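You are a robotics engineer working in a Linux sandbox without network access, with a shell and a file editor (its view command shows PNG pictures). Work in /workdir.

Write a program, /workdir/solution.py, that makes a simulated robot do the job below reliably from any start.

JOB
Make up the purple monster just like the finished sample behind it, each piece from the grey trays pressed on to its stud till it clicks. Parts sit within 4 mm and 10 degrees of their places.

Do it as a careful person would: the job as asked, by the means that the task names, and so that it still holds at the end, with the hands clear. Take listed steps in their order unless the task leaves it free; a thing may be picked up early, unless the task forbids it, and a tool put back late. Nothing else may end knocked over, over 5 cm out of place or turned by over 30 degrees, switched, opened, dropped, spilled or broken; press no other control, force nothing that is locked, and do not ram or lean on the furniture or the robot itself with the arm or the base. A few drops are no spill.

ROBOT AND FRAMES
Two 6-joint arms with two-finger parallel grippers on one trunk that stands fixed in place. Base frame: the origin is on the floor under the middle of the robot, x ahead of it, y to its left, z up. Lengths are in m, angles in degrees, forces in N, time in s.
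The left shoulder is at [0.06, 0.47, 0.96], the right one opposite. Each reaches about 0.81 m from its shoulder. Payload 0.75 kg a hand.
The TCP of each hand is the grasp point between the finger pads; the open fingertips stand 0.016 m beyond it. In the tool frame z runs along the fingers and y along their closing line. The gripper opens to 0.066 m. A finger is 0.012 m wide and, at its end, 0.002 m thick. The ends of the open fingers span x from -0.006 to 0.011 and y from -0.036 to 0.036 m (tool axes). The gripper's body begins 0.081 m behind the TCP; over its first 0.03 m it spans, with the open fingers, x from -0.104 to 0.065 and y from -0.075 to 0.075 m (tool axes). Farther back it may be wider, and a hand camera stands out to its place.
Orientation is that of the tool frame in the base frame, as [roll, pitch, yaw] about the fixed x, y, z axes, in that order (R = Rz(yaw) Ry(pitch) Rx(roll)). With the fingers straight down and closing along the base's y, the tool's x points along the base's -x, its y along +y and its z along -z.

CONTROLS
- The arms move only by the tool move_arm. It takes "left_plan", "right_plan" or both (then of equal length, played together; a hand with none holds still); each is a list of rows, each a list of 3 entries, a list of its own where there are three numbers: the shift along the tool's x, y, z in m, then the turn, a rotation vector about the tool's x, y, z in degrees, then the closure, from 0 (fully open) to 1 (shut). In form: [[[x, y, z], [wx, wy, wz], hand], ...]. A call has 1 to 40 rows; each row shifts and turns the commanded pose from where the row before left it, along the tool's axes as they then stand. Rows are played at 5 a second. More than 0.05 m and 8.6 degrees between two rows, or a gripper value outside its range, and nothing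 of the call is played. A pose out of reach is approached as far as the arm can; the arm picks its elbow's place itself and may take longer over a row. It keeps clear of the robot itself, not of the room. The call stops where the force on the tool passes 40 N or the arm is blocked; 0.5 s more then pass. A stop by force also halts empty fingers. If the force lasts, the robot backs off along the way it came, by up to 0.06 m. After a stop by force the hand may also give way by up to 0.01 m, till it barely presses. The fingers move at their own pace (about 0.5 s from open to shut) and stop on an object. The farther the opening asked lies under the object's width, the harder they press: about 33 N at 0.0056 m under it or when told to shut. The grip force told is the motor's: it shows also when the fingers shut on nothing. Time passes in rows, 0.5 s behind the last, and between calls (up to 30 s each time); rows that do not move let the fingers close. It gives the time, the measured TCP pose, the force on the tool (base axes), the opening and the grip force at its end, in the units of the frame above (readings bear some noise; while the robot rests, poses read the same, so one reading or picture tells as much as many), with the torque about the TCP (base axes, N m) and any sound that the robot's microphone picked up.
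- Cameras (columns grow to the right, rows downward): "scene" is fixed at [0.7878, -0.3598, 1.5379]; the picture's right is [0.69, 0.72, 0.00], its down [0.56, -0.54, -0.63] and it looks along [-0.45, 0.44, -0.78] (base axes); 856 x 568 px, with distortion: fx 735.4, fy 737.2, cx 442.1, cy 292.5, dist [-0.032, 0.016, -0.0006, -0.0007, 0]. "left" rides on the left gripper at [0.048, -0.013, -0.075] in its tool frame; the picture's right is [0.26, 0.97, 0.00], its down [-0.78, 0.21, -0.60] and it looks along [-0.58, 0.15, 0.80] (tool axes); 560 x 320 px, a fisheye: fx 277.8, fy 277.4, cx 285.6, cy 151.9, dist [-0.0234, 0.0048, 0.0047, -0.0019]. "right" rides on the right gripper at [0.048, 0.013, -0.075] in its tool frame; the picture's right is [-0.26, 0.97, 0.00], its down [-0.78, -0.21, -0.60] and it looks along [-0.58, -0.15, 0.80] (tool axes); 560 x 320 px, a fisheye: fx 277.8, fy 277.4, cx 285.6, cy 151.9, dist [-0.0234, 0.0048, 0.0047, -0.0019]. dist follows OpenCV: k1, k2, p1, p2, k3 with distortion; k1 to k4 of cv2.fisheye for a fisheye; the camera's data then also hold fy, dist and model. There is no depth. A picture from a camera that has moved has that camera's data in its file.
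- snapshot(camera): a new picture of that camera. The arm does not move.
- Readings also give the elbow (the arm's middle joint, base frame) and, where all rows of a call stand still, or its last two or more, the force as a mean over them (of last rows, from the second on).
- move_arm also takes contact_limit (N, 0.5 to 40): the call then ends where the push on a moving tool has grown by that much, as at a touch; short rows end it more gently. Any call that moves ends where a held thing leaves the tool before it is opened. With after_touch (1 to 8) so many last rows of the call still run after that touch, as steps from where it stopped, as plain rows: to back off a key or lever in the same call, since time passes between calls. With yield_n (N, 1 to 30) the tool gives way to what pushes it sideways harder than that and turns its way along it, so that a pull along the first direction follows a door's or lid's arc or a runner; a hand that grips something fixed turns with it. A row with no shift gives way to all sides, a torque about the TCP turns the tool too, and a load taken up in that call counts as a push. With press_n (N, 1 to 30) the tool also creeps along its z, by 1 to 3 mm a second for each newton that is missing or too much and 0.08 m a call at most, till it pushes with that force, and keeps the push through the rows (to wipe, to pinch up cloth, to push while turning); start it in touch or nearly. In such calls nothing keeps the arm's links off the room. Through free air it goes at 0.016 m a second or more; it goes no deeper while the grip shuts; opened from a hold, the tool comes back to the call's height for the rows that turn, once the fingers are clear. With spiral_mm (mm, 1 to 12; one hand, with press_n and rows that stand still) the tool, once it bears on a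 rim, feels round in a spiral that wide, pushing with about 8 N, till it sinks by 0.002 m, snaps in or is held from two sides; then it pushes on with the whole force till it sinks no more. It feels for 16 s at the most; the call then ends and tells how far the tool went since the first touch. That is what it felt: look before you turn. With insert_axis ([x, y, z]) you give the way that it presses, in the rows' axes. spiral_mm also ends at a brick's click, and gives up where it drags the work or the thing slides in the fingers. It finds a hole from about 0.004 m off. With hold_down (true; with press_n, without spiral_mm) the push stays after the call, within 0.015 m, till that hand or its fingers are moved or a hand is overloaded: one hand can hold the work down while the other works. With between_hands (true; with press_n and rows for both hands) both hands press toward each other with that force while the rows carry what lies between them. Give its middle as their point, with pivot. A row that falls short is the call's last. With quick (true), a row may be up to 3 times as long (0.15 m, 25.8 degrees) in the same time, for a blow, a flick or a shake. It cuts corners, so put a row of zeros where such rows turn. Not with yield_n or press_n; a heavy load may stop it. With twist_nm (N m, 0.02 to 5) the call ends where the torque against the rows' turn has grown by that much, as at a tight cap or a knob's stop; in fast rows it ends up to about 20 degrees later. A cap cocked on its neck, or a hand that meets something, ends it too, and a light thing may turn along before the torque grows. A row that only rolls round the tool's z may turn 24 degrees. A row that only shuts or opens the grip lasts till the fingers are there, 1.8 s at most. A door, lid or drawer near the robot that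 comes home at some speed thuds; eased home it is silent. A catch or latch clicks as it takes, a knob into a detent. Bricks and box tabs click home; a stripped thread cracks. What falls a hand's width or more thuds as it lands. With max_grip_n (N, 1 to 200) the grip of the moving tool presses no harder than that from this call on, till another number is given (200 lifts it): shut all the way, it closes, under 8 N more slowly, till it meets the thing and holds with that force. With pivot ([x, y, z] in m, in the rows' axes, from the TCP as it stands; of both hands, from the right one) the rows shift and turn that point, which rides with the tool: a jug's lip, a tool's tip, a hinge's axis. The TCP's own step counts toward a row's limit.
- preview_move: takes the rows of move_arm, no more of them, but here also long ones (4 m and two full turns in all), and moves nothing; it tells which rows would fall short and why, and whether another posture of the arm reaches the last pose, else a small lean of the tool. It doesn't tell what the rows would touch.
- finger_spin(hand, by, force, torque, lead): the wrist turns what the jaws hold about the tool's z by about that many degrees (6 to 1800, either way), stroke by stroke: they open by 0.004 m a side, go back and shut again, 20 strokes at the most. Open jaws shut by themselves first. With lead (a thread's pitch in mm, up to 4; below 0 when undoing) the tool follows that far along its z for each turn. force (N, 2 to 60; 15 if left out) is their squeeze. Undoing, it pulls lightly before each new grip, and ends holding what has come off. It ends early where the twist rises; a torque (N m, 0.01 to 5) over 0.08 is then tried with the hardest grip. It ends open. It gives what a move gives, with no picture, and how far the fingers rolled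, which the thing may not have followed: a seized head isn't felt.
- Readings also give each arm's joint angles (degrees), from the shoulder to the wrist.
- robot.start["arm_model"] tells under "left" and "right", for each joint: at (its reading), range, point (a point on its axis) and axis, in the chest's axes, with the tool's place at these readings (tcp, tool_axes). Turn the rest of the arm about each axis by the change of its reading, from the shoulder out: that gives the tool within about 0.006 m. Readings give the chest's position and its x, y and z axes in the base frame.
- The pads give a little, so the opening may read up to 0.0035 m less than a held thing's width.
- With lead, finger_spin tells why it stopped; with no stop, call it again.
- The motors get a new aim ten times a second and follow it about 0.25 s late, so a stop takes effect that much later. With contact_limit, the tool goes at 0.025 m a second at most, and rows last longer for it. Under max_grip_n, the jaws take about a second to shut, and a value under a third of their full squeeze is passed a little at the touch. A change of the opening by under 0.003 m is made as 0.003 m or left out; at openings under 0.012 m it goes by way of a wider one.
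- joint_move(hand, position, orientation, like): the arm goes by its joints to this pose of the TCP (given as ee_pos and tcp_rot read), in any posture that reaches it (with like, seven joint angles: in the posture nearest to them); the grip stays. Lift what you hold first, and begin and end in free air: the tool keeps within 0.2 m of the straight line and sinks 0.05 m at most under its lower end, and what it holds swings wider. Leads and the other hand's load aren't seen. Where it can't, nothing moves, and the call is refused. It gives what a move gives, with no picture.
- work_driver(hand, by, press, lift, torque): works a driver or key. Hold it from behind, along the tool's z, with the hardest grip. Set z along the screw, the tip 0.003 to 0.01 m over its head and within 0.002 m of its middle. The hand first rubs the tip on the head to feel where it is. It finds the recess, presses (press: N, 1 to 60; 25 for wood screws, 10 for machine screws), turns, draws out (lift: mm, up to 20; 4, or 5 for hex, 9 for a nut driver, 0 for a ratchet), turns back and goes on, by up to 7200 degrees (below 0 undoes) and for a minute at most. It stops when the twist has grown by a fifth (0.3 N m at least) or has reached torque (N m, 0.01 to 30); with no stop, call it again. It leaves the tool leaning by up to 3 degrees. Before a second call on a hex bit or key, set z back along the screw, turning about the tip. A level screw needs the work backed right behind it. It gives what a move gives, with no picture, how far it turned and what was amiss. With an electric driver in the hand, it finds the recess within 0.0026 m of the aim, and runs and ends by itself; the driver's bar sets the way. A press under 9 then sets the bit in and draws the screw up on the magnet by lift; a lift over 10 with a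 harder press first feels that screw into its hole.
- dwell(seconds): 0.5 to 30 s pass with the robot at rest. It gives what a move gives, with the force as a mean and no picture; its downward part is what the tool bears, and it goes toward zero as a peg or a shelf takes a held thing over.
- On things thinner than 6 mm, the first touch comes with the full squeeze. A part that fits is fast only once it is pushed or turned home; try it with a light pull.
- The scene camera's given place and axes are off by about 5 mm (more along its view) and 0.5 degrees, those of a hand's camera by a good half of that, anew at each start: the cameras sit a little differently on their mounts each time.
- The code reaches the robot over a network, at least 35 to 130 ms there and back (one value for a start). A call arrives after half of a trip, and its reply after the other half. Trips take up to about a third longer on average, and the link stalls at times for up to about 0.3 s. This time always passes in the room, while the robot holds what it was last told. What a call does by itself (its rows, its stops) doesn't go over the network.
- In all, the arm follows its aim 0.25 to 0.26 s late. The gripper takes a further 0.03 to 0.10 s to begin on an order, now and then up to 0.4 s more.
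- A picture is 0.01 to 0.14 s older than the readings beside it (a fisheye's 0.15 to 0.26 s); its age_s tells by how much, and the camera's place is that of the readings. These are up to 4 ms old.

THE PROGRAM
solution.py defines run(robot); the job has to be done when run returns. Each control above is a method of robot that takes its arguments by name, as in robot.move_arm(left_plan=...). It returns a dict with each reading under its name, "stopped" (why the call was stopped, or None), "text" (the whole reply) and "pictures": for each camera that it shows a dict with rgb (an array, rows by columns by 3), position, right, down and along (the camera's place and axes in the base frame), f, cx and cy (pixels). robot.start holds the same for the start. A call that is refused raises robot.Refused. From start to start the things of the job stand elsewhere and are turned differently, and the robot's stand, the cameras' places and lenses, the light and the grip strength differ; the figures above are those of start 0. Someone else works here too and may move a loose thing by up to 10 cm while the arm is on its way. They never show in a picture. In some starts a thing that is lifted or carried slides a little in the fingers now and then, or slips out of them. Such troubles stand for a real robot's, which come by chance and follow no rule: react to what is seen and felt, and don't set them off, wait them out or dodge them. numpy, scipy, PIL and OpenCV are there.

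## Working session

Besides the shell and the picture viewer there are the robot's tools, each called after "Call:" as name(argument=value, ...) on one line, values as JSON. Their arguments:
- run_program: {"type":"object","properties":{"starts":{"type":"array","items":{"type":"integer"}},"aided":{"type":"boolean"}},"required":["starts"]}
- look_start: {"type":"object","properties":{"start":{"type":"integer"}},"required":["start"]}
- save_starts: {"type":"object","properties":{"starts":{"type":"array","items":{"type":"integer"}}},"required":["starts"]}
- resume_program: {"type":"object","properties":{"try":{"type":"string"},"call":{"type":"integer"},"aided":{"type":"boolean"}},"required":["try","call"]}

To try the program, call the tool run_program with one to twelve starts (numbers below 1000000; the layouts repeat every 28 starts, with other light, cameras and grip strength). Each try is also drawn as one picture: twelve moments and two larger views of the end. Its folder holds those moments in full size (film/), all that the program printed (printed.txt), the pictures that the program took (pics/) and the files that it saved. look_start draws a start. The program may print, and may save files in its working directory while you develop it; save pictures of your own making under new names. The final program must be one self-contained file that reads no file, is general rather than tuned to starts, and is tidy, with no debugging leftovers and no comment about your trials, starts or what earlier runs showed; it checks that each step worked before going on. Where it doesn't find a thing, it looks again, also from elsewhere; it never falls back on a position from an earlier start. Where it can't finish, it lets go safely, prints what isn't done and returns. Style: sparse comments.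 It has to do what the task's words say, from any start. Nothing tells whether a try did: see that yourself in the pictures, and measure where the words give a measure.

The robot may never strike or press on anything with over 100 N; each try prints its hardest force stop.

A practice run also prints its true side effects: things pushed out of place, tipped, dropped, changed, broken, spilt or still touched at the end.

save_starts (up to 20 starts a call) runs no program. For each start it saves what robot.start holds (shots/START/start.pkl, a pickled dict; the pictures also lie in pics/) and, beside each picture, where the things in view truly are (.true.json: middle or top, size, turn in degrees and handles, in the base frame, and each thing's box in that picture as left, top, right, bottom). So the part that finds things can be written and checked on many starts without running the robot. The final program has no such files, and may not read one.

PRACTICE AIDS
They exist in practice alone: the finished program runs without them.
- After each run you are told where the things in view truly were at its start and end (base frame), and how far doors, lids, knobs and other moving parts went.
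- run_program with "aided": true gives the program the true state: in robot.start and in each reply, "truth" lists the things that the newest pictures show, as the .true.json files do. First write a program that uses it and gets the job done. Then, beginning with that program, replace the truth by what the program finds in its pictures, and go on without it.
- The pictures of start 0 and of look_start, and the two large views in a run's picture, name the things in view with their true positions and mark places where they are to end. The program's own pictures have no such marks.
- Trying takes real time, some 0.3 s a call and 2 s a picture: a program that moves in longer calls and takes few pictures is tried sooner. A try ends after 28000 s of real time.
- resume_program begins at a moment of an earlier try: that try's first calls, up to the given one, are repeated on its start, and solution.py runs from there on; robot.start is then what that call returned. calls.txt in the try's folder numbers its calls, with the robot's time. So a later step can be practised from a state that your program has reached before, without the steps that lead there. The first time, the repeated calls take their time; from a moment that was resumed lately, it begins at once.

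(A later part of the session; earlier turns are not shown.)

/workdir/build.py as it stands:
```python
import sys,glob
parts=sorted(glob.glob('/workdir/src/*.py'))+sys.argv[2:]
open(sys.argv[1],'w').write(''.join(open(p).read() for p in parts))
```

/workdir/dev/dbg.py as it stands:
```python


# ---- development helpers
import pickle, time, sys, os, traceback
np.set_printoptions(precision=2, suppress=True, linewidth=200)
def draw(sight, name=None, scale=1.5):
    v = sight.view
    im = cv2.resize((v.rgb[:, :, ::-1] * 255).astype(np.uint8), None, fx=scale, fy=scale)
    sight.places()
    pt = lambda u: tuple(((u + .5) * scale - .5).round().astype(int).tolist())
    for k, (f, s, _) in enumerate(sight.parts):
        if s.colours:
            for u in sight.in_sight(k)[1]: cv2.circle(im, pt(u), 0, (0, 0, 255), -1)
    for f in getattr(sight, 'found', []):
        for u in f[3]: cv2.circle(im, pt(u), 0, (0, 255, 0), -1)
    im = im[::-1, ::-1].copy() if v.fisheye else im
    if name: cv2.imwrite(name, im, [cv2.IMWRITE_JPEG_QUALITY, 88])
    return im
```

```bash
cd /workdir && cat dev/short.py; cat dev/log.py | head -120; cat runs/055_start152/printed.txt; cat tmp/r141.py; cat tmp/st.py; tail -50 runs/055_start152/calls.txt
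```

```text
class Enough(BaseException): pass
_attempt = Job.attempt
def attempt(self, step, *a):
    if self.left.time > 560 or getattr(Dev, 'bad', 0) >= 4: keep(self); raise SystemExit
    r = _attempt(self, step, *a); Dev.bad = getattr(Dev, 'bad', 0) + (not r); return r
Job.attempt = attempt
Job.finish = lambda s: None
_play = Arm.play
def play(self, aims, opening=None, still=0):
    r = _play(self, aims, opening, still)
    if opening == 0: log('shut w', self.width, 'F', np.array(self.reply[self.side + '_contact_force']), self.reply[self.side + '_grasp_force'])
    return r
Arm.play = play
_run2 = run
def run(robot):
    try: _run2(robot)
    except SystemExit: pass
cv2.setNumThreads(1)
class Dev: n = 0; calls = 0; depth = 0; f = None; job = None; truth = {}; t0 = time.time(); draw = True; last = None
def log(*a):
    if Dev.f is None: Dev.f = open('log.txt', 'w')
    print('%4d' % Dev.calls, ' ' * Dev.depth + ' '.join(str(x) for x in a), file=Dev.f, flush=True)
def show(x):
    if isinstance(x, Thing): return x.name
    if isinstance(x, Arm): return x.side
    if isinstance(x, np.ndarray) and x.shape == (4, 4):
        return '<%.0f %.0f %.0f h%.0f t%.0f>' % (*(x[:3, 3] / MM), heading(-x[:3, 0] if x[2, 2] < 0 else x[:3, 0]) / DEG, np.degrees(np.arccos(min(1, abs(x[2, 2])))))
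    if isinstance(x, (list, tuple)): return '[' + ' '.join(show(y) for y in x[:4]) + ']'
    if isinstance(x, (float, np.floating)): return '%.3g' % x
    if isinstance(x, np.ndarray): return np.array2string(x, precision=3)
    return '' if callable(x) or isinstance(x, View) else str(x)
def trace(cls, name, after=None):
    f = getattr(cls, name)
    def g(self, *a, **k):
        log(name, *[show(x) for x in a]); Dev.depth += 1; t = time.process_time()
        try:
            r = f(self, *a, **k)
            if r is not None and not isinstance(r, View): log('->', show(r), '%.1fs' % (time.process_time() - t))
            if after: after(self, *a)
            return r
        except Trouble as e:
            if not getattr(e, 'told', 0): log('TROUBLE', e); e.told = 1
            raise
        except Exception as e:
            if not getattr(e, 'told', 0): log('Traceback', traceback.format_exc()); e.told = 1
            raise
        finally: Dev.depth -= 1
    setattr(cls, name, g)
def inhand(j, arm, piece, *a): log('in hand', piece.T[:3, 3] / MM, piece.T[:3, 2], 'w', arm.width)
trace(Job, 'study', lambda j, p: log('studied', p.middle / MM, p.world[:3, 2]))
for n in 'freeing shove survey find take_hold set_down present hold_down press_on push withdraw recover advance route station handle inspect'.split():
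    if hasattr(Job, n): trace(Job, n)
trace(Job, 'pick', inhand)
Dev.sc = Dev.sh = None
_capture, _agreement, _edges = Sight.capture, Sight.agreement, View.edges
def capture(self, thing): r = Dev.sc[thing] = _capture(self, thing); Dev.last = self; return r
def agreement(self, thing): r = Dev.sh[thing] = _agreement(self, thing); return r
Sight.capture, Sight.agreement = capture, agreement
_settle = World.settle
def settle(self, arm, view, things):
    outer = Dev.sc, Dev.sh; sc, sh = Dev.sc, Dev.sh = {}, {}; r = _settle(self, arm, view, things); Dev.sc, Dev.sh = outer
    weak = ['%s %s %s' % (t.name, '-' if sc[t] is None else '%.2f' % sc[t], np.array(sh[t])) for t in sc if (sh[t] and min(sh[t]) < .5) or len(things) == 1]
    if weak: log('  weak:' if len(things) > 1 else '  found:', '; '.join(weak))
    lost = [t.name for t in sc if t.lost]
    if lost: log('  LOST', lost)
    return r
World.settle = settle
_locate = Sight.locate
def locate(self, thing, centre, reach, penalty):
    r = _locate(self, thing, centre, reach, penalty)
    if reach < .04 and r[0] > .35: log('  locate', thing.name, '%.2f' % r[0], r[2] / MM, r[1][:, 2])
    return r
Sight.locate = locate
_look = World.look
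def look(self, arm, *needed):
    T0, b0, t = arm.world, self.body.world, time.process_time(); p = arm.load if isinstance(arm.load, Piece) else None; h0 = p.T if p else None; Dev.n += 1; n = Dev.n; Dev.last = None
    try: return _look(self, arm, *needed)
    finally:
        d, e = inverse(T0) @ arm.world, inverse(b0) @ self.body.world
        txt = ' held %s %.1f misfit %s' % ((p.T - h0)[:3, 3] / MM, apart(p.T, h0)[1] / DEG, self.misfit(p) / MM) if p and p.parent is arm else ''
        log('look %d %s %s tool %.1f %.1f body %.1f %.1f%s %.1fs' % (n, arm.side, show(arm.world), norm(d[:3, 3]) / MM, norm(turn_of(d)) / DEG, norm(e[:2, 3]) / MM, turn_of(e)[2] / DEG, txt, time.process_time() - t))
        if Dev.last and Dev.draw: draw(Dev.last, 'v%03d.jpg' % n)
World.look = look
_take = Arm.take
def take(self, reply): self.reply = reply; _take(self, reply)
Arm.take = take
_compare = Sight.compare
def compare(self, piece):
    s = _compare(self, piece); ax = np.array(piece.postures)[:, :, 2]; k = s.argmax(); log('  compare', ax[k], '%.0f by %.0f' % (s[k], s[k] - s[ax @ ax[k] < .8].max())); return s
Sight.compare = compare
_stitches = Sight.stitches
def stitches(self, b):
    r = _stitches(self, b); T = inverse(self.camera.world) @ b.world
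    if b.parent is self.camera.parent:
        U = self.view.project(apply(T, square(2.1 * MM, 0.35 * MM).reshape(-1, 1, 3) + revolve([(12, x) for x in (2, 2.7, 3.4, 4.1)], 48))); w = np.fft.rfft(1 - sample(self.view.hsv[1], U).reshape(-1, 4, 48).mean(1)) / 48; w = w[np.abs(w[:, 4]).argmax()]
        log('  waves %.2f %.2f' % (unit(T[:3, 3]) @ T[:3, 2], sample(self.view.mask(*b.colours), U).mean()), (np.abs(w[1:6]) * 1000).round().astype(int), 'own %.0f' % (wrap(-np.angle(w[4])) / 4 / DEG))
    if norm(T[:3, 3]) < .26 and (r is not None or b.parent):
        a = None if r is None else heading(b.world[:3, :3] @ level(r)) - CROSS; f = lambda x: round(float(wrap(4 * x) / 4 / DEG))
        log('  cross', b.name, 'd%.0f' % (norm(T[:3, 3]) / MM), 'held' if isinstance(b.parent, Arm) else 'on' if b.fixed else 'loose', *([] if r is None else ['world', f(a), 'body', f(a - heading(Dev.job.body.world[:3, 0]))]))
    return r
Sight.stitches = stitches
_arrive = Arm.arrive
def arrive(self, T, direction, point=np.zeros(3), **k):
    c = Dev.calls; r = _arrive(self, T, direction, point, **k); log('arrive', (apply(self.world, point) - apply(T, point)) / MM, Dev.calls - c); return r
Arm.arrive = arrive
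_creep = Arm.creep
def creep(self, aims):
    _creep(self, aims)
    if sys._getframe(1).f_code.co_name == 'push' and self.load: log('pushed', Dev.job.misfit(self.load) / MM, 'F', np.array(self.reply[self.side + '_contact_force']), np.array(self.reply[self.other.side + '_contact_force']), self.reply.get('heard', ''))
    if sys._getframe(1).f_code.co_name == 'hold_down': log('held', (apply(self.world, TIP_CORNER)[2] - TABLE_Z - BODY_TOP) / MM, 'F', np.array(self.reply[self.side + '_contact_force']), 'w', self.width)
Arm.creep = creep
class Spy:
    def __init__(s, robot):
        s.robot, s.start, s.Refused = robot, robot.start, robot.Refused; s.f = open('replies.pkl', 'wb'); pickle.dump(robot.start, s.f)
    def __getattr__(s, name):
        def call(**k):
            r = getattr(s.robot, name)(**k); Dev.calls += 1; keep = dict(r)
            keep['pictures'] = {c: {a: b for a, b in p.items() if a != 'rgb'} for c, p in r.get('pictures', {}).items()}
            pickle.dump((name, k, keep), s.f); s.f.flush()
            if name == 'joint_move': log('JUMP', k['hand'])
            if r.get('heard') and r['heard'] != 'snap': log('HEARD', r['heard'])
            if r.get('stopped'): log('STOPPED', r['stopped'])
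            if name == 'snapshot' and k['camera'] == 'scene': Dev.scene = r
            return r
        return call
_init = Job.__init__
def init(self, robot): _init(self, robot); Dev.job = self
Job.__init__ = init
class Keep(pickle.Pickler):
    def persistent_id(s, o):
        if isinstance(o, Spy): return 'ROBOT'
        return s.names.get(id(o))
class Fetch(pickle.Unpickler):
    def persistent_load(s, n): return s.robot if n == 'ROBOT' else globals()[n]
def keep(job):
    if not isinstance(job.left.robot, Spy): return
    with open('state%04d.pkl' % Dev.calls, 'wb') as f:
Trouble: the right hand cannot hold the body.
Trouble: the right hand cannot hold the body.
Trouble: the right hand cannot hold the body.
Trouble: the right hand cannot hold the body.
Trouble: the right hand cannot hold the body.
Trouble: the right hand cannot hold the body.
Trouble: the right hand cannot hold the body.
Trouble: the right hand cannot hold the body.
Trouble: the right hand cannot hold the body.
Trouble: the right hand cannot hold the body.
Trouble: the right hand cannot hold the body.
Trouble: the right hand cannot hold the body.
Not done: second ear
from st import *
j=state('053_start141',26); p=[p for p in j.pieces if p.name=='red-handed arm'][0]
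print('shoulder',j.right.shoulder,j.right.base.T[:3,3],np.degrees(j.right.bend.values[:6]))
print('trays',[show(t.world) for t in j.trays],show(j.body.world))
axis=p.stud[:3,2]; standing=j.obstacles(j.body)
balls=j.outline(pose(),np.concatenate([j.body.balls]+[moved(p.stud@pose(p=g*EZ),p.balls) for g in (0,.012)]))
places=corners(range(300,500,10),range(150,300,10),[750])
rows=[]
for facing in range(30,151,15):
    for X in places:
        W=pose(turn(EZ*(facing*DEG-heading(axis))),X); gap=gap_between(moved(W,balls),standing)
        if gap<0: continue
        hold=apply(W,min(pins_behind(p.stud),key=axis.dot)); st=norm((hold-j.right.shoulder)[:2])
        rows.append((st,facing,X[0],X[1],gap/MM,j.field.outside(X)/MM,min(t.beyond(X) for t in j.trays)/MM,j.field.outside(hold)/MM))
rows=np.array(sorted(r for r in rows if r[5]<-20))
np.set_printoptions(precision=3)
for r in rows[:22]:
    W=pose(turn(EZ*(r[1]*DEG-heading(axis))),[r[2],r[3],.75]); S=W@p.stud; T=p.grasp(S,heading(S[:3,2]),0); c,H=j.holding(p,W,(T,before_stud(T,S[:3,2])))
    print(r,'%.1f'%c,'%.1f'%j.station_cost([p],[j.hindrance(p)],W), '' if H is None else np.degrees(j.right.solve(H)).round())
import sys,os,pickle
os.environ['OMP_NUM_THREADS']=os.environ['OPENBLAS_NUM_THREADS']='1'
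src=''.join(open(p).read() for p in sorted(__import__('glob').glob('/workdir/src/*.py'))+['/workdir/dev/dbg.py','/workdir/dev/log.py'])
open('/workdir/tmp/stlib.py','w').write(src); exec(compile(src,'/workdir/tmp/stlib.py','exec'))
Dev.f=sys.stdout
def state(run,n): return fetch('/workdir/runs/%s/state%04d.pkl'%(run,n),None)
1004 2090.7 s move_arm
1005 2093.2 s move_arm
1006 2093.3 s snapshot
1007 2096.2 s move_arm
1008 2098.6 s move_arm
1009 2101.1 s move_arm
1010 2103.6 s move_arm
1011 2103.7 s snapshot
1012 2106.1 s move_arm
1013 2107.9 s move_arm
1014 2109.8 s move_arm
1015 2111.6 s move_arm
1016 2113.3 s move_arm
1017 2114.7 s move_arm
1018 2116.8 s move_arm
1019 2116.9 s snapshot
1020 2123.0 s move_arm
1021 2123.1 s snapshot
1022 2125.1 s move_arm
1023 2125.2 s snapshot
1024 2127.0 s move_arm
1025 2129.5 s move_arm
1026 2132.0 s move_arm
1027 2133.4 s move_arm
1028 2135.5 s move_arm
1029 2135.7 s snapshot
1030 2141.0 s move_arm
1031 2141.2 s snapshot
1032 2143.5 s move_arm
1033 2143.7 s snapshot
1034 2146.6 s move_arm
1035 2149.1 s move_arm
1036 2151.5 s move_arm
1037 2154.0 s move_arm
1038 2154.2 s snapshot
1039 2156.6 s move_arm
1040 2158.4 s move_arm
1041 2160.3 s move_arm
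1042 2162.1 s move_arm
1043 2163.6 s move_arm
1044 2165.0 s move_arm
1045 2167.1 s move_arm
1046 2167.2 s snapshot
1047 2170.6 s move_arm
1048 2170.7 s snapshot
1049 2175.2 s move_arm
1050 2175.4 s snapshot
1051 2176.9 s move_arm
1052 2177.9 s move_arm
1053 2185.0 s move_arm
```

```bash
cd /workdir && ls runs/055_start152 runs/055_start152/film; cat src/d_arm.py
```

```text
runs/055_start152:
calls.txt
film
film.png
pics
printed.txt
solution.py

runs/055_start152/film:
00_0s.png
01_60s.png
02_117s.png
03_188s.png
04_298s.png
05_472s.png
06_777s.png
07_956s.png
08_1184s.png
09_1462s.png
10_1805s.png
11_2185s.png


# ---------------------------------------------------------------- arms

JOINTS = [0, 1, 3, 4, 5, 6]
FULL_WIDTH = 0.066
STIFFNESS = np.array([2.3, 4.5, 4.5, 1.2, 2, 1.2]) / DEG
USABLE = np.array([(-150, 150), (-95, 66), (21, 165), (-125, 125), (6, 120), (-168, 168)]).T * DEG


class Trouble(Exception):
    """A step did not work; the job returns to a safe state and tries again."""


class Chain:
    """An arm's nominal kinematics."""

    def __init__(self, start, side):
        model = start['arm_model'][side]
        chest = np.array([0, 0, start['chest position'][2]])
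        self.zero = np.radians(model['at'])[JOINTS]
        self.points = np.array(model['point'])[JOINTS] + chest
        self.axes = unit(np.array(model['axis'])[JOINTS])
        self.tool = pose(Rotation.from_matrix(np.array(model['tool_axes']).T).as_matrix(), model['tcp'] + chest)

    def forward(self, q):
        """The tool's pose, and each joint's axis and a point on it."""
        R, p, axes, points = np.eye(3), np.zeros(3), [], []
        for axis, point, angle in zip(self.axes, self.points, q - self.zero):
            axes.append(R @ axis)
            points.append(R @ point + p)
            R = R @ turn(axis * angle)
            p = points[-1] - R @ point
        return pose(R, p) @ self.tool, np.array(axes), np.array(points)

    def jacobian(self, q):
        T, axes, points = self.forward(q)
        return T, np.r_[axes.T, np.cross(axes, T[:3, 3] - points).T]

    def solve(self, goal):
        """The joint angles for a pose, with the elbow up and the wrist bent forward; None if it is out of reach."""
        a, p, G = self.axes, self.points, goal @ inverse(self.tool)
        upper, fore, wrist = p[2] - p[1], p[4] - p[2], apply(G, p[4])
        bend = (norm(wrist - p[1]) ** 2 - upper @ upper - fore @ fore) / (2 * norm(upper) * norm(fore))
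        if abs(bend) >= 1:
            return None
        waist = swing(a[0], p[4] - p[0], wrist - p[0])
        elbow = np.arccos(bend) - swing(a[2], upper, fore)
        shoulder = swing(a[1], upper + turn(a[2] * elbow) @ fore, (wrist - p[1]) @ turn(a[0] * waist))
        R = (turn(a[0] * waist) @ turn(a[1] * shoulder) @ turn(a[2] * elbow)).T @ G[:3, :3]
        pitch = np.arccos(np.clip(a[3] @ R @ a[5], -1, 1)) - swing(a[4], a[3], a[5])
        forearm = swing(a[3], turn(a[4] * pitch) @ a[5], R @ a[5])
        roll = swing(a[5], a[4], R @ a[4] @ turn(a[3] * forearm) @ turn(a[4] * pitch))
        return wrap(self.zero + [waist, shoulder, elbow, forearm, pitch, roll])

    def read(self, T, rough):
        """The joint angles that best agree with a pose and with rough angles."""
        weight = np.r_[[600] * 3, [1e4] * 3, [600] * 6]
        F, J = self.jacobian(rough)
        error = np.r_[turn_of(T[:3, :3] @ F[:3, :3].T), T[:3, 3] - F[:3, 3], np.zeros(6)]
        return rough + np.linalg.lstsq(np.r_[J, np.eye(6)] * weight[:, None], error * weight, rcond=None)[0]

    def weight(self, q):
        """The torque of gravity on each joint."""
        T, axes, points = self.forward(q)
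        centres = np.array([(points[1] + points[2]) / 2, (points[2] + points[4]) / 2, apply(T, [-0.01, 0, -0.12])])
        borne = np.array([[0.8], [0.75], [0.8]]) * (np.arange(6) < [[2], [3], [6]])
        moment = borne.T @ centres - borne.sum(0)[:, None] * points
        return 9.81 * (axes[:, 1] * moment[:, 0] - axes[:, 0] * moment[:, 1])


def hand_parts(width):
    return [(solid, EY * side * width / 2) for side in (-1, 1) for solid in FINGERS[side]]


class Arm:
    """An arm as a frame of the belief, at its true TCP, with the means to move it."""

    def __init__(self, robot, belief, side):
        self.robot, self.belief, self.side = robot, belief, side
        self.chain = Chain(robot.start, side)
        self.shoulder = self.chain.points[1]
        self.base = Frame(belief, pose(p=self.shoulder), spread(0.6, 5))
        self.bend = Numbers(belief, np.r_[np.zeros(6), .0, .05, .07, .3, 1, 0, np.zeros(6)] * DEG,
                            np.r_[1.5, 1.5, 1.5, 3.5, 3, 3, 0, .1, .15, .7, 1, 1, 0, 0, .1, .3, .3, .3] * DEG)
        self.wobble = Frame(belief, pose(), spread(0.12, 0.4))
        self.q = np.radians(robot.start[side + '_joint angles'])[JOINTS]
        self.clicked = False
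        self.take(robot.start)
        self.aim, self.command = self.q, self.chain.forward(self.q)[0]
        mount = inverse(self.command) @ told_pose(robot.start['pictures'][side])
        self.camera = Frame(belief, mount, spread(0.3, 2.5), self)
        self.casts, self.faint = [], set()
        self.in_step = self.parked = False
        self.other = self.load = None
        self.closure = 0.0
        self.drag = np.zeros((2, 6))
        self.way = np.ones(6, int)

    def take(self, reply):
        self.time = reply['time_s']
        R = Rotation.from_euler('xyz', reply[self.side + '_tcp_rot'], degrees=True).as_matrix()
        rough = np.radians(reply[self.side + '_joint angles'])[JOINTS]
        q = self.chain.read(pose(R, reply[self.side + '_ee_pos']), rough)
        share = np.exp(-np.abs(q - self.q).sum() / (60 * DEG))
        self.wobble.T = between(pose(), self.wobble.T, share)
        self.wobble.loosen(spread(0.12, 0.4) * np.sqrt(1 - share ** 2), share)
        self.q = q
        self.width, self.force = reply[self.side + '_grip_width'], norm(reply[self.side + '_contact_force'])
        self.clicked |= 'snap' in str(reply.get('heard', ''))

    def bending(self, q):
        load = self.chain.weight(q)
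        return np.hstack([np.eye(6), np.diag(load), np.diag(np.tanh(load / 0.1))])

    def posture(self, q):
        """The tool's true pose at these readings, and spheres along the arm's two long links."""
        T, _, points = self.chain.forward(q + self.bending(q) @ self.bend.values)
        B = self.base.T @ pose(p=-self.shoulder)
        links = np.r_[np.linspace(points[1], points[2], 7), np.linspace(points[2], points[4], 8)]
        return B @ T @ self.wobble.T, spheres(apply(B, links), 0.05)

    @property
    def world(self):
        return self.posture(self.q)[0]

    def linear(self):
        G = self.bending(self.q)
        T, axes, points = self.chain.forward(self.q + G @ self.bend.values)
        B = self.base.T @ pose(p=-self.shoulder)
        T = B @ T @ self.wobble.T
        J = np.zeros((6, len(self.belief.P)))
        J[:, self.base.index] = adjoint(self.base.T)
        J[:, self.bend.index] = adjoint(B) @ np.r_[axes.T, np.cross(points, axes).T] @ G
        J[:, self.wobble.index] = adjoint(T)
        return T, J

    def solve(self, T, slack=0.0):
        """The readings at which the tool truly has the pose T, or None if the arm can't hold it well."""
        q = bent = self.chain.solve(shifted(inverse(self.base.T) @ T @ inverse(self.wobble.T), self.shoulder))
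        if bent is not None:
            for _ in range(3):
                q = bent - self.bending(q) @ self.bend.values
            if np.all((q > USABLE[0] - slack) & (q < USABLE[1] + slack)):
                return q
        return None

    def reach(self, T):
        q = self.solve(T, 5 * DEG)
        if q is None:
            raise Trouble(f'the {self.side} arm does not reach')
        return q

    def balls(self, q, width):
        T, links = self.posture(q)
        parts = hand_parts(width) + [(solid, np.zeros(3)) for solid in HOUSING]
        return np.concatenate([links] + [moved(T @ pose(p=offset), solid.balls) for solid, offset in parts])

    def lead(self, q, way):
        """How far ahead of q the motors must be aimed for each joint to get there moving this way (-1 to 1)."""
        droop = -self.chain.weight(q) * np.array([0, .19, .17, .2, .2, .2]) * DEG
        return droop + self.drag.mean(0) + way * (self.friction(q) + (self.drag[1] - self.drag[0]) / 2)

    def friction(self, q):
        return (np.r_[.18, [.15] * 5] + np.array([0, .1, .08, 0, 0, 0]) * np.abs(self.chain.weight(q))) * DEG

    def play(self, aims, opening=None, still=0):
        """Sends the motors through these joint angles."""
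        if opening is not None:
            self.closure = float(np.clip(1 - opening / FULL_WIDTH, 0, 1))
        rows = []
        for q in aims:
            for T in stepped(self.command, self.chain.forward(q)[0], 0.04, 8 * DEG):
                step = inverse(self.command) @ T
                shift, spin = step[:3, 3].round(4), np.degrees(turn_of(step)).round(1)
                rows.append([shift.tolist(), spin.tolist(), self.closure])
                self.command = self.command @ pose(turn(spin * DEG), shift)
            self.aim, self.parked = q, False
        rows += [[[0, 0, 0], [0, 0, 0], self.closure]] * still
        for k in range(0, len(rows), 40):
            reply = self.robot.move_arm(**{self.side + '_plan': rows[k:k + 40]})
            self.take(reply)
            self.other.take(reply)
            fault = reply['stopped'] or ('out of reach' in reply['text'] and 'out of reach')
            if fault:
                for arm in (self, self.other) if reply['stopped'] else (self,):
                    arm.aim, arm.command, arm.in_step = arm.q, arm.chain.forward(arm.q)[0], False
                raise Trouble(f'the {self.side} arm stopped: {fault}')

    def jump(self, q):
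        """Goes a short way by the joints, in free air; the robot's aim is exactly known afterwards."""
        aim = q + self.lead(q, 0)
        T = self.chain.forward(aim)[0]
        with suppress(self.robot.Refused):
            self.take(self.robot.joint_move(hand=self.side, position=T[:3, 3].tolist(),
                                            orientation=Rotation.from_matrix(T[:3, :3]).as_euler('xyz', True).tolist(),
                                            like=np.insert(np.degrees(aim), 2, 0).tolist()))
            self.aim, self.command, self.in_step = aim, T, True

    def follow(self, path, opening=None):
        """Moves through these readings."""
        steps = np.diff([self.q] + list(path), axis=0)
        ways = np.clip(steps / (0.1 * DEG), -1, 1)
        aims = [q + self.lead(q, way) for q, way in zip(path, ways)]
        self.play(aims + [path[-1] + self.lead(path[-1], 0.6 * ways[-1])], opening, still=2)

    def move(self, *goals, step=0.02, opening=None):
        """Moves along straight lines through true poses."""
        legs = zip((self.world,) + goals, goals)
        self.follow([self.reach(T) for A, B in legs for T in stepped(A, B, step, 6 * DEG)], opening)

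    def ease(self):
        """Stops pressing on whatever the hand touches."""
        self.play(np.linspace(self.aim, self.q + self.lead(self.q, 0), 4)[1:], still=1)

    def rates(self, q, direction):
        """The joints' turn for each metre that the tool shifts along a direction."""
        J = self.chain.jacobian(q)[1] * np.r_[[0.2] * 3, [1] * 3][:, None]
        return np.linalg.solve(J.T @ J + 1e-4 * np.eye(6), J[3:].T @ direction)

    def give(self, force, point):
        """How far the joints give way to a force at a point of the tool."""
        _, axes, points = self.chain.forward(self.q)
        return np.cross(axes, apply(self.world, point) - points) @ force / STIFFNESS

    def creep(self, aims):
        """Plays joint angles and then rocks the hand a little, which makes the robot take up small changes of aim."""
        rocked = aims[-1] - np.r_[np.zeros(5), self.way[5] * DEG]
        self.play(list(aims) + [rocked, aims[-1]] * 2)

    def arrive(self, T, direction, point=np.zeros(3), tolerance=0.6 * MM, tries=4):
        """Comes to T along a direction, every joint's play taken up; returns how far the point is off."""
        q = self.reach(T)
        self.way = np.where(self.rates(q, direction) < 0, -1, 1)
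        for _ in range(tries):
            aim = q + self.lead(q, self.way)
            run_up = self.way * (2.4 * self.friction(q) + 0.25 * DEG)
            self.creep([aim - share * run_up for share in (1, 1, 0.66, 0.33, 0)])
            error = apply(self.world, point) - apply(T, point)
            if norm(error) < 8 * MM:
                self.drag[(self.way + 1) // 2, range(6)] += 0.6 * np.clip(q - self.q, -0.5 * DEG, 0.5 * DEG)
                self.drag = np.clip(self.drag, -0.8 * DEG, 0.8 * DEG)
            if norm(np.cross(error, direction)) < tolerance and abs(error @ direction) < 1.2 * MM:
                break
        return norm(error)

    def view_of(self, reply):
        picture = reply['pictures'][self.side]
        self.casts.append(colour_cast(picture))
        return View(picture, np.median(self.casts, 0), self.faint)

    def look(self):
        return self.view_of(self.robot.snapshot(camera=self.side))
```

```bash
cd /workdir && sed 's/> 560/> 1100/; s/>= 4/>= 2/' dev/short.py > dev/short2.py && rm -f tmp/resume.txt && python build.py solution.py dev/dbg.py dev/log.py dev/short2.py
```

```text
(no output)
```

View /workdir/runs/055_start152/film.png

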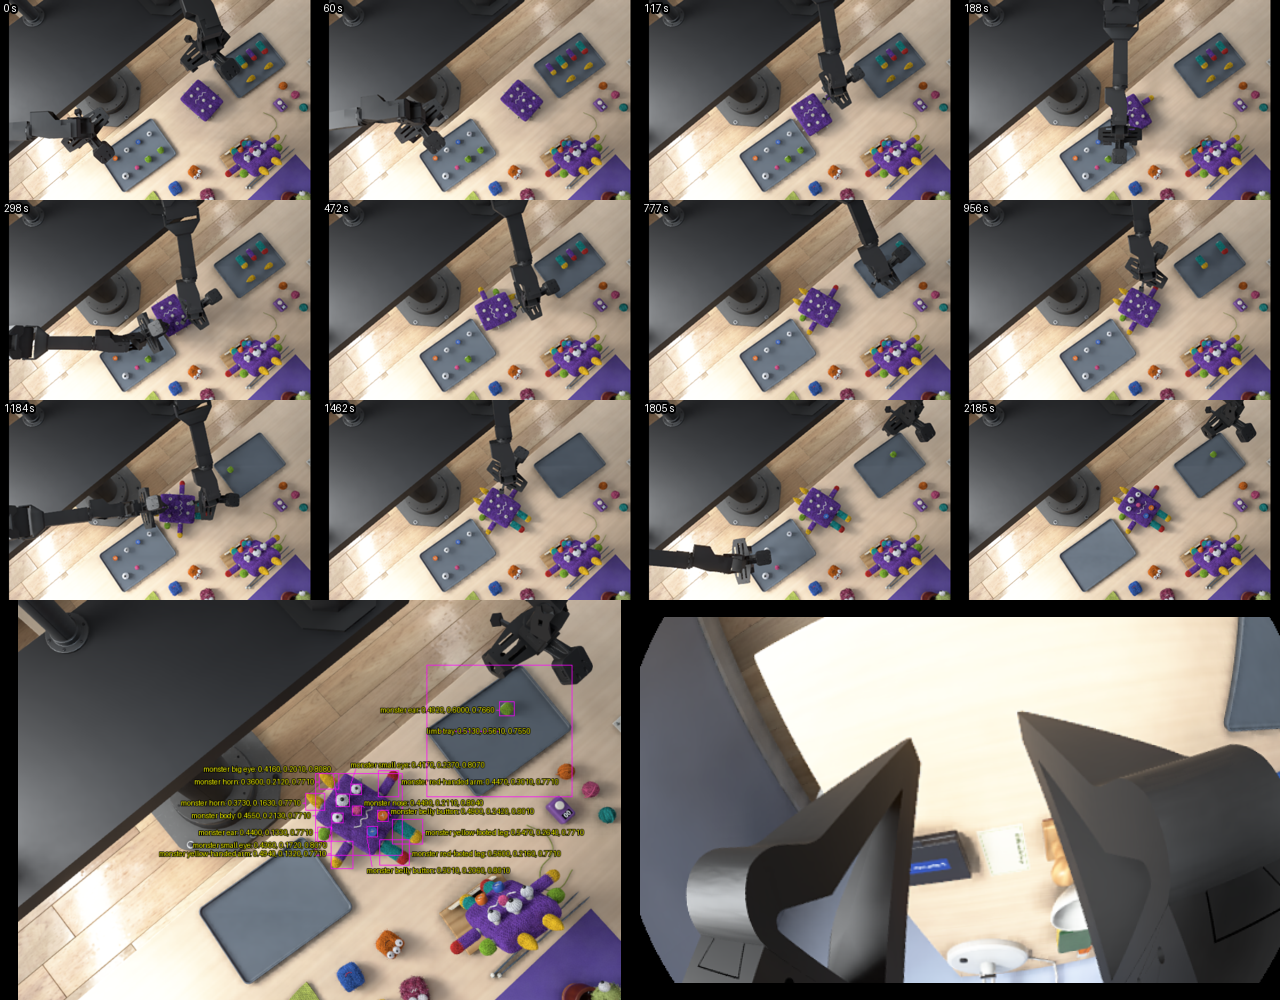

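Call:
run_program(starts=[152], aided=true)

```text
start 152: the program ran to its end; ended at 1107 s after 535 calls; force stops 0; side effects: none; picture: runs/056_start152/film.png
truly, at the start (base frame, m): monster body middle [0.494, 0.3, 0.771], turned -83.0 degrees; monster big eye middle [0.522, -0.126, 0.766], turned -95.0 degrees; monster nose middle [0.527, -0.071, 0.762], turned -95.0 degrees; monster small eye middle [0.458, 0.05, 0.765], turned -95.0 degrees; monster belly button middle [0.453, -0.004, 0.76], turned -95.0 degrees; monster horn middle [0.569, 0.61, 0.765], turned 81.0 degrees; monster ear middle [0.537, 0.043, 0.766], turned -95.0 degrees; monster yellow-handed arm middle [0.476, 0.484, 0.764], turned -95.0 degrees; monster red-footed leg middle [0.493, 0.648, 0.767], turned -95.0 degrees; monster small eye middle [0.448, -0.059, 0.765], turned -95.0 degrees; monster belly button middle [0.443, -0.114, 0.76], turned -95.0 degrees; monster horn middle [0.561, 0.516, 0.765], turned 81.0 degrees; monster ear middle [0.532, -0.017, 0.766], turned -95.0 degrees; monster red-handed arm middle [0.486, 0.594, 0.764], turned -95.0 degrees; monster yellow-footed leg middle [0.483, 0.539, 0.767], turned -95.0 degrees; face tray middle [0.49, -0.038, 0.755], turned -95.0 degrees
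truly, at the end (base frame, m): monster body middle [0.457, 0.203, 0.771], turned 136.0 degrees; monster big eye middle [0.522, -0.127, 0.766], turned -95.0 degrees; monster nose middle [0.527, -0.072, 0.762], turned -95.0 degrees; monster small eye middle [0.458, 0.05, 0.765], turned -95.0 degrees; monster belly button middle [0.5, 0.22, 0.801], turned -43.0 degrees; monster horn middle [0.375, 0.154, 0.771], turned -44.0 degrees; monster ear middle [0.38, 0.227, 0.771], turned 46.0 degrees; monster yellow-handed arm middle [0.531, 0.154, 0.771], turned -134.0 degrees; monster red-footed leg middle [0.546, 0.26, 0.771], turned -44.0 degrees; monster small eye middle [0.448, -0.06, 0.765], turned -95.0 degrees; monster belly button middle [0.452, 0.001, 0.76], turned -102.0 degrees; monster horn middle [0.411, 0.119, 0.771], turned -44.0 degrees; monster ear middle [0.484, 0.127, 0.771], turned -134.0 degrees; monster red-handed arm middle [0.405, 0.275, 0.771], turned 46.0 degrees; monster yellow-footed leg middle [0.51, 0.294, 0.771], turned -44.0 degrees; face tray middle [0.49, -0.039, 0.755], turned -95.0 degrees
truly, parts that move: row counter button slides from 0 (shut) to 4 (open) mm: -0 at the start, -0 to -0 on the way, -0 at the end
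```

```bash
cd /workdir && python build.py solution.py && diff solution.py old/solution_055.py && grep -nE "advance|station|present|hold_down|TROUBLE|press_on|-> <|-> \[" runs/056_start152/log.txt | cut -c1-170 | head -120; ls runs/056_start152/state*
```

```text
52:  22 advance yellow-handed arm False
53:  22  present yellow-handed arm
54:  22   station [yellow-handed arm first ear]
55:  22    -> <460 170 750 h-105 t0> 0.7s
57:  22    -> [<2 9 63 h60 t0> 14] 0.2s
64:  36   station [yellow-handed arm]
66:  36   -> [left [-0.0955 0 0 0] True] 0.0s
76:  46  press_on left yellow-handed arm
79:  48   hold_down yellow-handed arm [<467 254 777 h75 t0> <472 273 829 h75 t1>]
100:  79 advance first ear False
109:  84  present first ear
110:  84   station [first ear]
112:  84   -> [left [-0.113 0.785 0 0] False] 0.5s
126: 102 advance first ear False
134: 106  present first ear
135: 106   station [first ear]
137: 106   -> [left [1.58 0 0 0] True] 0.1s
146: 117  press_on left first ear
148: 119   hold_down first ear [<514 228 775 h73 t5> <521 244 828 h73 t4>]
168: 147 advance first horn False
169: 147  present first horn
170: 147   station [first horn second horn]
171: 147    -> <460 190 750 h-30 t0> 0.8s
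173: 147    -> [<3 8 63 h40 t0> 17] 0.2s
180: 162   station [first horn]
182: 162   -> [left [-1.67 0 0 0] True] 0.0s
192: 171  press_on left first horn
194: 173   hold_down first horn [<481 279 779 h60 t1> <492 297 830 h59 t0>]
215: 203 advance second horn False
216: 203  present second horn
217: 203   station [second horn]
219: 203   -> [left [-1.67 0 0 0] True] 0.0s
229: 213  press_on left second horn
231: 215   hold_down second horn [<522 256 778 h61 t2> <533 273 834 h61 t1>]
251: 244 advance red-handed arm False
252: 244  present red-handed arm
253: 244   station [red-handed arm second ear]
254: 244    -> <460 170 750 h60 t0> 1.1s
256: 244    -> [<3 3 63 h-40 t0> 26] 0.4s
264: 257   station [red-handed arm]
265: 257    -> <450 190 750 h45 t0> 0.8s
267: 257    -> [<1 2 63 h-80 t0> 4] 0.2s
274: 270   station [red-handed arm]
276: 270   -> [left [-0.0936 0 0 0] True] 0.0s
286: 280  press_on left red-handed arm
289: 282   hold_down red-handed arm [<518 241 779 h48 t0> <530 256 833 h48 t0>]
310: 310 advance second ear False
318: 315  present second ear
319: 315   station [second ear]
321: 315   -> [left [-0.0623 0.524 0 0] False] 0.6s
334: 334 advance second ear False
342: 338  present second ear
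343: 338   station [second ear]
345: 338   -> [left [0.777 0 0 0] True] 0.0s
354: 347  press_on left second ear
356: 349   hold_down second ear [<467 269 778 h51 t6> <478 282 826 h51 t5>]
375: 375 advance red-footed leg False
376: 375  present red-footed leg
377: 375   station [red-footed leg yellow-footed leg]
378: 375    -> <460 200 750 h135 t0> 1.2s
380: 375    -> [<-2 3 63 h-120 t0> 24] 0.5s
387: 388   station [red-footed leg]
388: 388    -> <460 200 750 h135 t0> 0.8s
390: 388    -> [<-3 4 63 h-160 t0> 4] 0.2s
397: 400   station [red-footed leg]
399: 400   -> [left [-0.0956 0 0 0] True] 0.0s
406: 402    TROUBLE the red-footed leg is not where it was
408: 405 advance red-footed leg True
413: 407  present red-footed leg
414: 407   station [red-footed leg yellow-footed leg]
416: 407   -> [left [-0.807 0.175 0 0] True] 0.3s
425: 416  press_on left red-footed leg
427: 418   hold_down red-footed leg [<548 247 777 h43 t11> <559 257 833 h43 t11>]
447: 444 advance yellow-footed leg False
448: 444  present yellow-footed leg
449: 444   station [yellow-footed leg]
451: 444   -> [left [-0.114 0 0 0] True] 0.0s
460: 454  press_on left yellow-footed leg
462: 456   hold_down yellow-footed leg [<511 288 778 h44 t1> <524 302 829 h44 t1>]
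485: 489 advance blue button False
486: 489  present blue button
488: 489   -> [left [-0.882 0.175 0 0] True] 0.5s
501: 498  press_on left blue button
521: 514 advance orange button False
522: 514  present orange button
526: 517   -> [right [1.01 0.175 0 0] False] 0.7s
runs/056_start152/state0022.pkl
runs/056_start152/state0079.pkl
runs/056_start152/state0102.pkl
runs/056_start152/state0147.pkl
runs/056_start152/state0203.pkl
runs/056_start152/state0244.pkl
runs/056_start152/state0310.pkl
runs/056_start152/state0334.pkl
runs/056_start152/state0375.pkl
runs/056_start152/state0405.pkl
runs/056_start152/state0444.pkl
runs/056_start152/state0489.pkl
runs/056_start152/state0514.pkl
runs/056_start152/state0535.pkl
```

```bash
cd /workdir && cat src/e_things.py
```

```text
# ---------------------------------------------------------------- things

def piece_spheres(kind):
    z, r = np.array(PROFILES[kind]).T * MM
    first = 0.7 * r.max() if kind in CUFFS else min(r.max(), z[-1] / 2)
    along = np.linspace(first, max(z[-1] - 0.8 * r.max(), z[-1] / 2), int(z[-1] / 0.009))
    return spheres(np.outer(along, EZ), np.minimum(np.interp(along, z, r) + 1 * MM, r.max()))


def body_spheres(radius):
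    pins = [apply(stud_pose(name), EZ * 4 * MM) for name in DESIGN]
    grid = corners(np.linspace(-38, 38, 5), np.linspace(-52, 52, 6), [21])
    return np.r_[spheres(grid, radius * MM), spheres(pins, 4 * MM)]


def headings(count, span=2 * np.pi):
    return [turn(EZ * a) for a in np.arange(count) * span / count]


def pinch(point, floor, direction, tilt):
    """The hand's pose with a point between its fingers, which reach down to a floor at most."""
    R = lean(direction, tilt)
    G = pose(R, point - R @ [3.3 * MM, 0, 0])
    return G @ pose(p=-EZ * max((floor - apply(G, FINGERTIP)[:, 2].min()) / np.cos(tilt), 5 * MM))


class Thing(Frame):
    """Something on the table: solids to see it by, and spheres to keep clear of."""
    cell, enough, mark_weight = 3 * MM, 0.6, 0.35

    def __init__(self, belief, name, solids, balls, anchor):
        super().__init__(belief, pose(), np.zeros(6))
        self.name, self.solids, self.balls, self.anchor = name, solids, balls, np.array(anchor, float)
        self.pattern = solids
        self.tokens = solids[:1] + [solid for solid in solids if solid.colours == ('black',)]
        self.known, self.lost = False, True
        self.false_places = []

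    @property
    def missing(self):
        return self.lost or (isinstance(self.parent, Thing) and self.parent.lost)

    @property
    def middle(self):
        return apply(self.world, self.anchor)

    def sight_range(self, lens):
        """How far off the thing is still seen well from a lens."""
        return 0.55

    def refuted_by(self, shares):
        return max(shares) < 0.25

    def height(self, R):
        """How high the anchor is over the ground when the thing is turned by R."""
        return self.anchor[2]

    def tumble(self):
        """Allows for the thing lying in any way that it can."""

    def doubt(self, degrees, mm):
        """Allows for the thing having slid."""
        self.loosen(spread(degrees * EZ, mm * (EX + EY)))

    def found_at(self, T):
        self.put(T, spread(10 * EZ, 30 * (EX + EY)))
        self.known, self.lost = True, False


class Body(Thing):
    mark_weight, enough = 0.7, 0.75

    def __init__(self, belief):
        studs = {name: stud_solids(name) for name in DESIGN}
        super().__init__(belief, 'body', sum(studs.values(), [CUSHION]), body_spheres(22), EZ * 44 * MM)
        self.core = body_spheres(15)
        self.spots = {name: solids[0] for name, solids in studs.items() if solids[0].facing[2]}
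        self.pattern = [CUSHION, *self.spots.values()]
        self.postures = headings(60)

    def refuted_by(self, shares):
        return min(shares) < 0.25 and max(shares) < 0.7

    def take_on(self, piece):
        """The piece is on its stud now; on the face it shows in the stud's place."""
        piece.put(piece.stud, spread(1, 0.5), self)
        piece.lost = False
        if piece.on_top:
            self.spots[piece.place] = turned(PROFILES[piece.kind], ['not purple'], piece.stud, facing=EZ)
            self.pattern = [CUSHION, *self.spots.values()]


class Tray(Thing):
    cell, enough = 5 * MM, 0.45
    HALF = np.array([0.13, 0.09])

    def __init__(self, belief):
        rim = np.r_[corners(np.linspace(-126, 126, 32), (-86, 86), [6]),
                    corners((-126, 126), np.linspace(-80, 80, 21), [6])]
        super().__init__(belief, 'tray', [tray_solid()], spheres(rim, 4.5 * MM), EZ * 8 * MM)
        self.postures = headings(45, np.pi)

    def sight_range(self, lens):
        return 0.55 if lens[2] > TABLE_Z + 0.2 else 0

    def beyond(self, X):
        """How far points lie outside the tray's outline, seen from above."""
        over = np.abs(apply(inverse(self.world), X)[..., :2]) - self.HALF
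        return norm(np.maximum(over, 0)) + np.minimum(over.max(-1), 0)


class Sample(Thing):
    """The finished monster on its stand; x points away from its face."""
    MONSTER = pose(turn(-EZ * 90 * DEG) @ turn(EX * 70.8 * DEG), [0.020, 0, 0.1625])
    enough = 0.3

    def __init__(self, belief):
        either = {'arm': ('purple', 'red', 'yellow'), 'leg': ('teal', 'red', 'yellow'), 'button': ('blue', 'orange')}
        solids, legs, balls = [], [], [moved(self.MONSTER, body_spheres(22))]
        for name, (kind, colours, _, _) in DESIGN.items():
            T = self.MONSTER @ stud_pose(name)
            solids.append(piece_solid(kind, either.get(kind, colours), T))
            legs += limb_halves(kind, either[kind], T) if kind == 'leg' else []
            balls.append(moved(T, piece_spheres(kind)))
        balls = np.concatenate(balls) + [0, 0, 0, 8 * MM]
        stand = np.r_[corners(np.linspace(-42, 42, 6), np.linspace(-58, 58, 8), [10]),
                      corners([25], [0], range(30, 150, 20))]
        trunk = Solid(apply(self.MONSTER, CUSHION.points), ['purple'], apply(self.MONSTER, cushion(24, 9)), noise=2.0)
        super().__init__(belief, 'sample', [trunk] + solids, np.r_[balls, spheres(stand, 16 * MM)],
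                         (legs[0].centre + legs[2].centre) / 2)
        self.pattern = legs
        self.postures = [turn(EZ * a * DEG) for a in range(-45, 46, 15)]

    def sight_range(self, lens):
        return 0.75


class Piece(Thing):
    """A loose piece; its origin is the mouth of its socket and z its axis."""
    cell = 1.5 * MM
    GRIPS = {'leg': 22, 'arm': 22, 'horn': 12, 'ear': 12, 'big eye': 11.5, 'small eye': 10.5, 'nose': 8.5, 'button': 8}

    def __init__(self, belief, name):
        self.kind, self.colours, _, axis = DESIGN[name]
        z, r = np.array(PROFILES[self.kind]).T * MM
        super().__init__(belief, name, [piece_solid(self.kind, self.colours)] + piece_marks(self.kind),
                         piece_spheres(self.kind), EZ * z[-1] / 2)
        if self.kind in CUFFS:
            self.pattern = limb_halves(self.kind, self.colours) + self.solids[1:]
        self.skin = revolve(PROFILES[self.kind], 32)
        self.on_top, self.width = bool(axis[2]), 2 * r.max()
        self.grip_point = EZ * self.GRIPS[self.kind] * MM
        self.place = name
        self.postures = [np.eye(3)] if self.on_top else self.tilted(90, 24)
        self.tumbled = self.studied = self.strayed = self.awkward = False
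        self.stopovers, self.misses, self.cross = [], [], None

    @property
    def fixed(self):
        return isinstance(self.parent, Body)

    @property
    def stud(self):
        return stud_pose(self.place)

    @property
    def ambiguous(self):
        """Whether it may be lying otherwise than single pictures suggest."""
        return not self.studied and (self.kind == 'ear' or self.tumbled and self.kind not in CUFFS)

    @staticmethod
    def tilted(degrees, count):
        return [R @ turn(EY * degrees * DEG) for R in headings(count)]

    def tumble(self):
        self.tumbled, self.studied = True, False
        self.postures = [R for tilt in RESTING_TILTS[self.kind] for R in self.tilted(tilt, 24 if tilt % 180 else 1)]

    def drop(self):
        self.hang_on(None)
        self.T = shifted(self.T, EZ * (TRAY_Z + self.width / 2 - self.middle[2]))
        self.tumble()
        self.lost = True

    def sight_range(self, lens):
        return min(0.45, 0.15 + 0.9 * (lens[2] - TABLE_Z))

    def height(self, R):
        return ((self.anchor - self.skin) @ R[2]).max()

    def resting(self, R, ground):
        """The piece's pose when it lies on a point of the ground, turned by R."""
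        return pose(R, ground + EZ * self.height(R) - R @ self.anchor)

    def doubt(self, degrees, mm):
        if isinstance(self.parent, Arm):
            self.loosen(spread(2 * degrees * EY, mm * (0.6 * EX + EZ)))
        elif not self.fixed:
            super().doubt(degrees, mm)

    def found_at(self, T):
        tilt = 5 if self.tumbled else 0.7 if self.on_top else 1.5
        self.put(T, spread(np.array([tilt, tilt, 12]), np.array([15, 15, 3 if self.tumbled else 0.6])))
        self.known, self.lost, self.studied, self.cross = True, False, False, None

    def turned_to(self, R):
        return pose(R, self.middle - R @ self.anchor)

    def twist(self, R, S):
        """The least turn about a stud at S that sets the piece's cross right, if it has one and is turned by R."""
        if self.cross is None:
            return 0.0
        return wrap(4 * swing(S[:3, 2], R @ level(self.cross), S[:3, :3] @ level(CROSS))) / 4

    def grasp(self, T, direction, tilt, skew=0.0, lift=0.0):
        """The hand's pose on the piece at T; unless skewed or lifted, it reaches to the ground, across the axis."""
        if abs(T[2, 2]) < 0.97:
            direction += wrap(2 * (heading(T[:3, 2]) - direction)) / 2 + skew
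        return pinch(apply(T, self.grip_point), apply(T, self.skin)[:, 2].min() + 2.5 * MM + lift, direction, tilt)

    def makeshifts(self):
        """Skews and lifts of the hand for a piece that is hemmed in."""
        skews = (30, -30, 60, -60, 90) if self.anchor[2] < 0.015 and self.kind != 'button' else (15, -15)
        return [(0, 4.5 * MM)] + [(skew * DEG, 0) for skew in skews]
```

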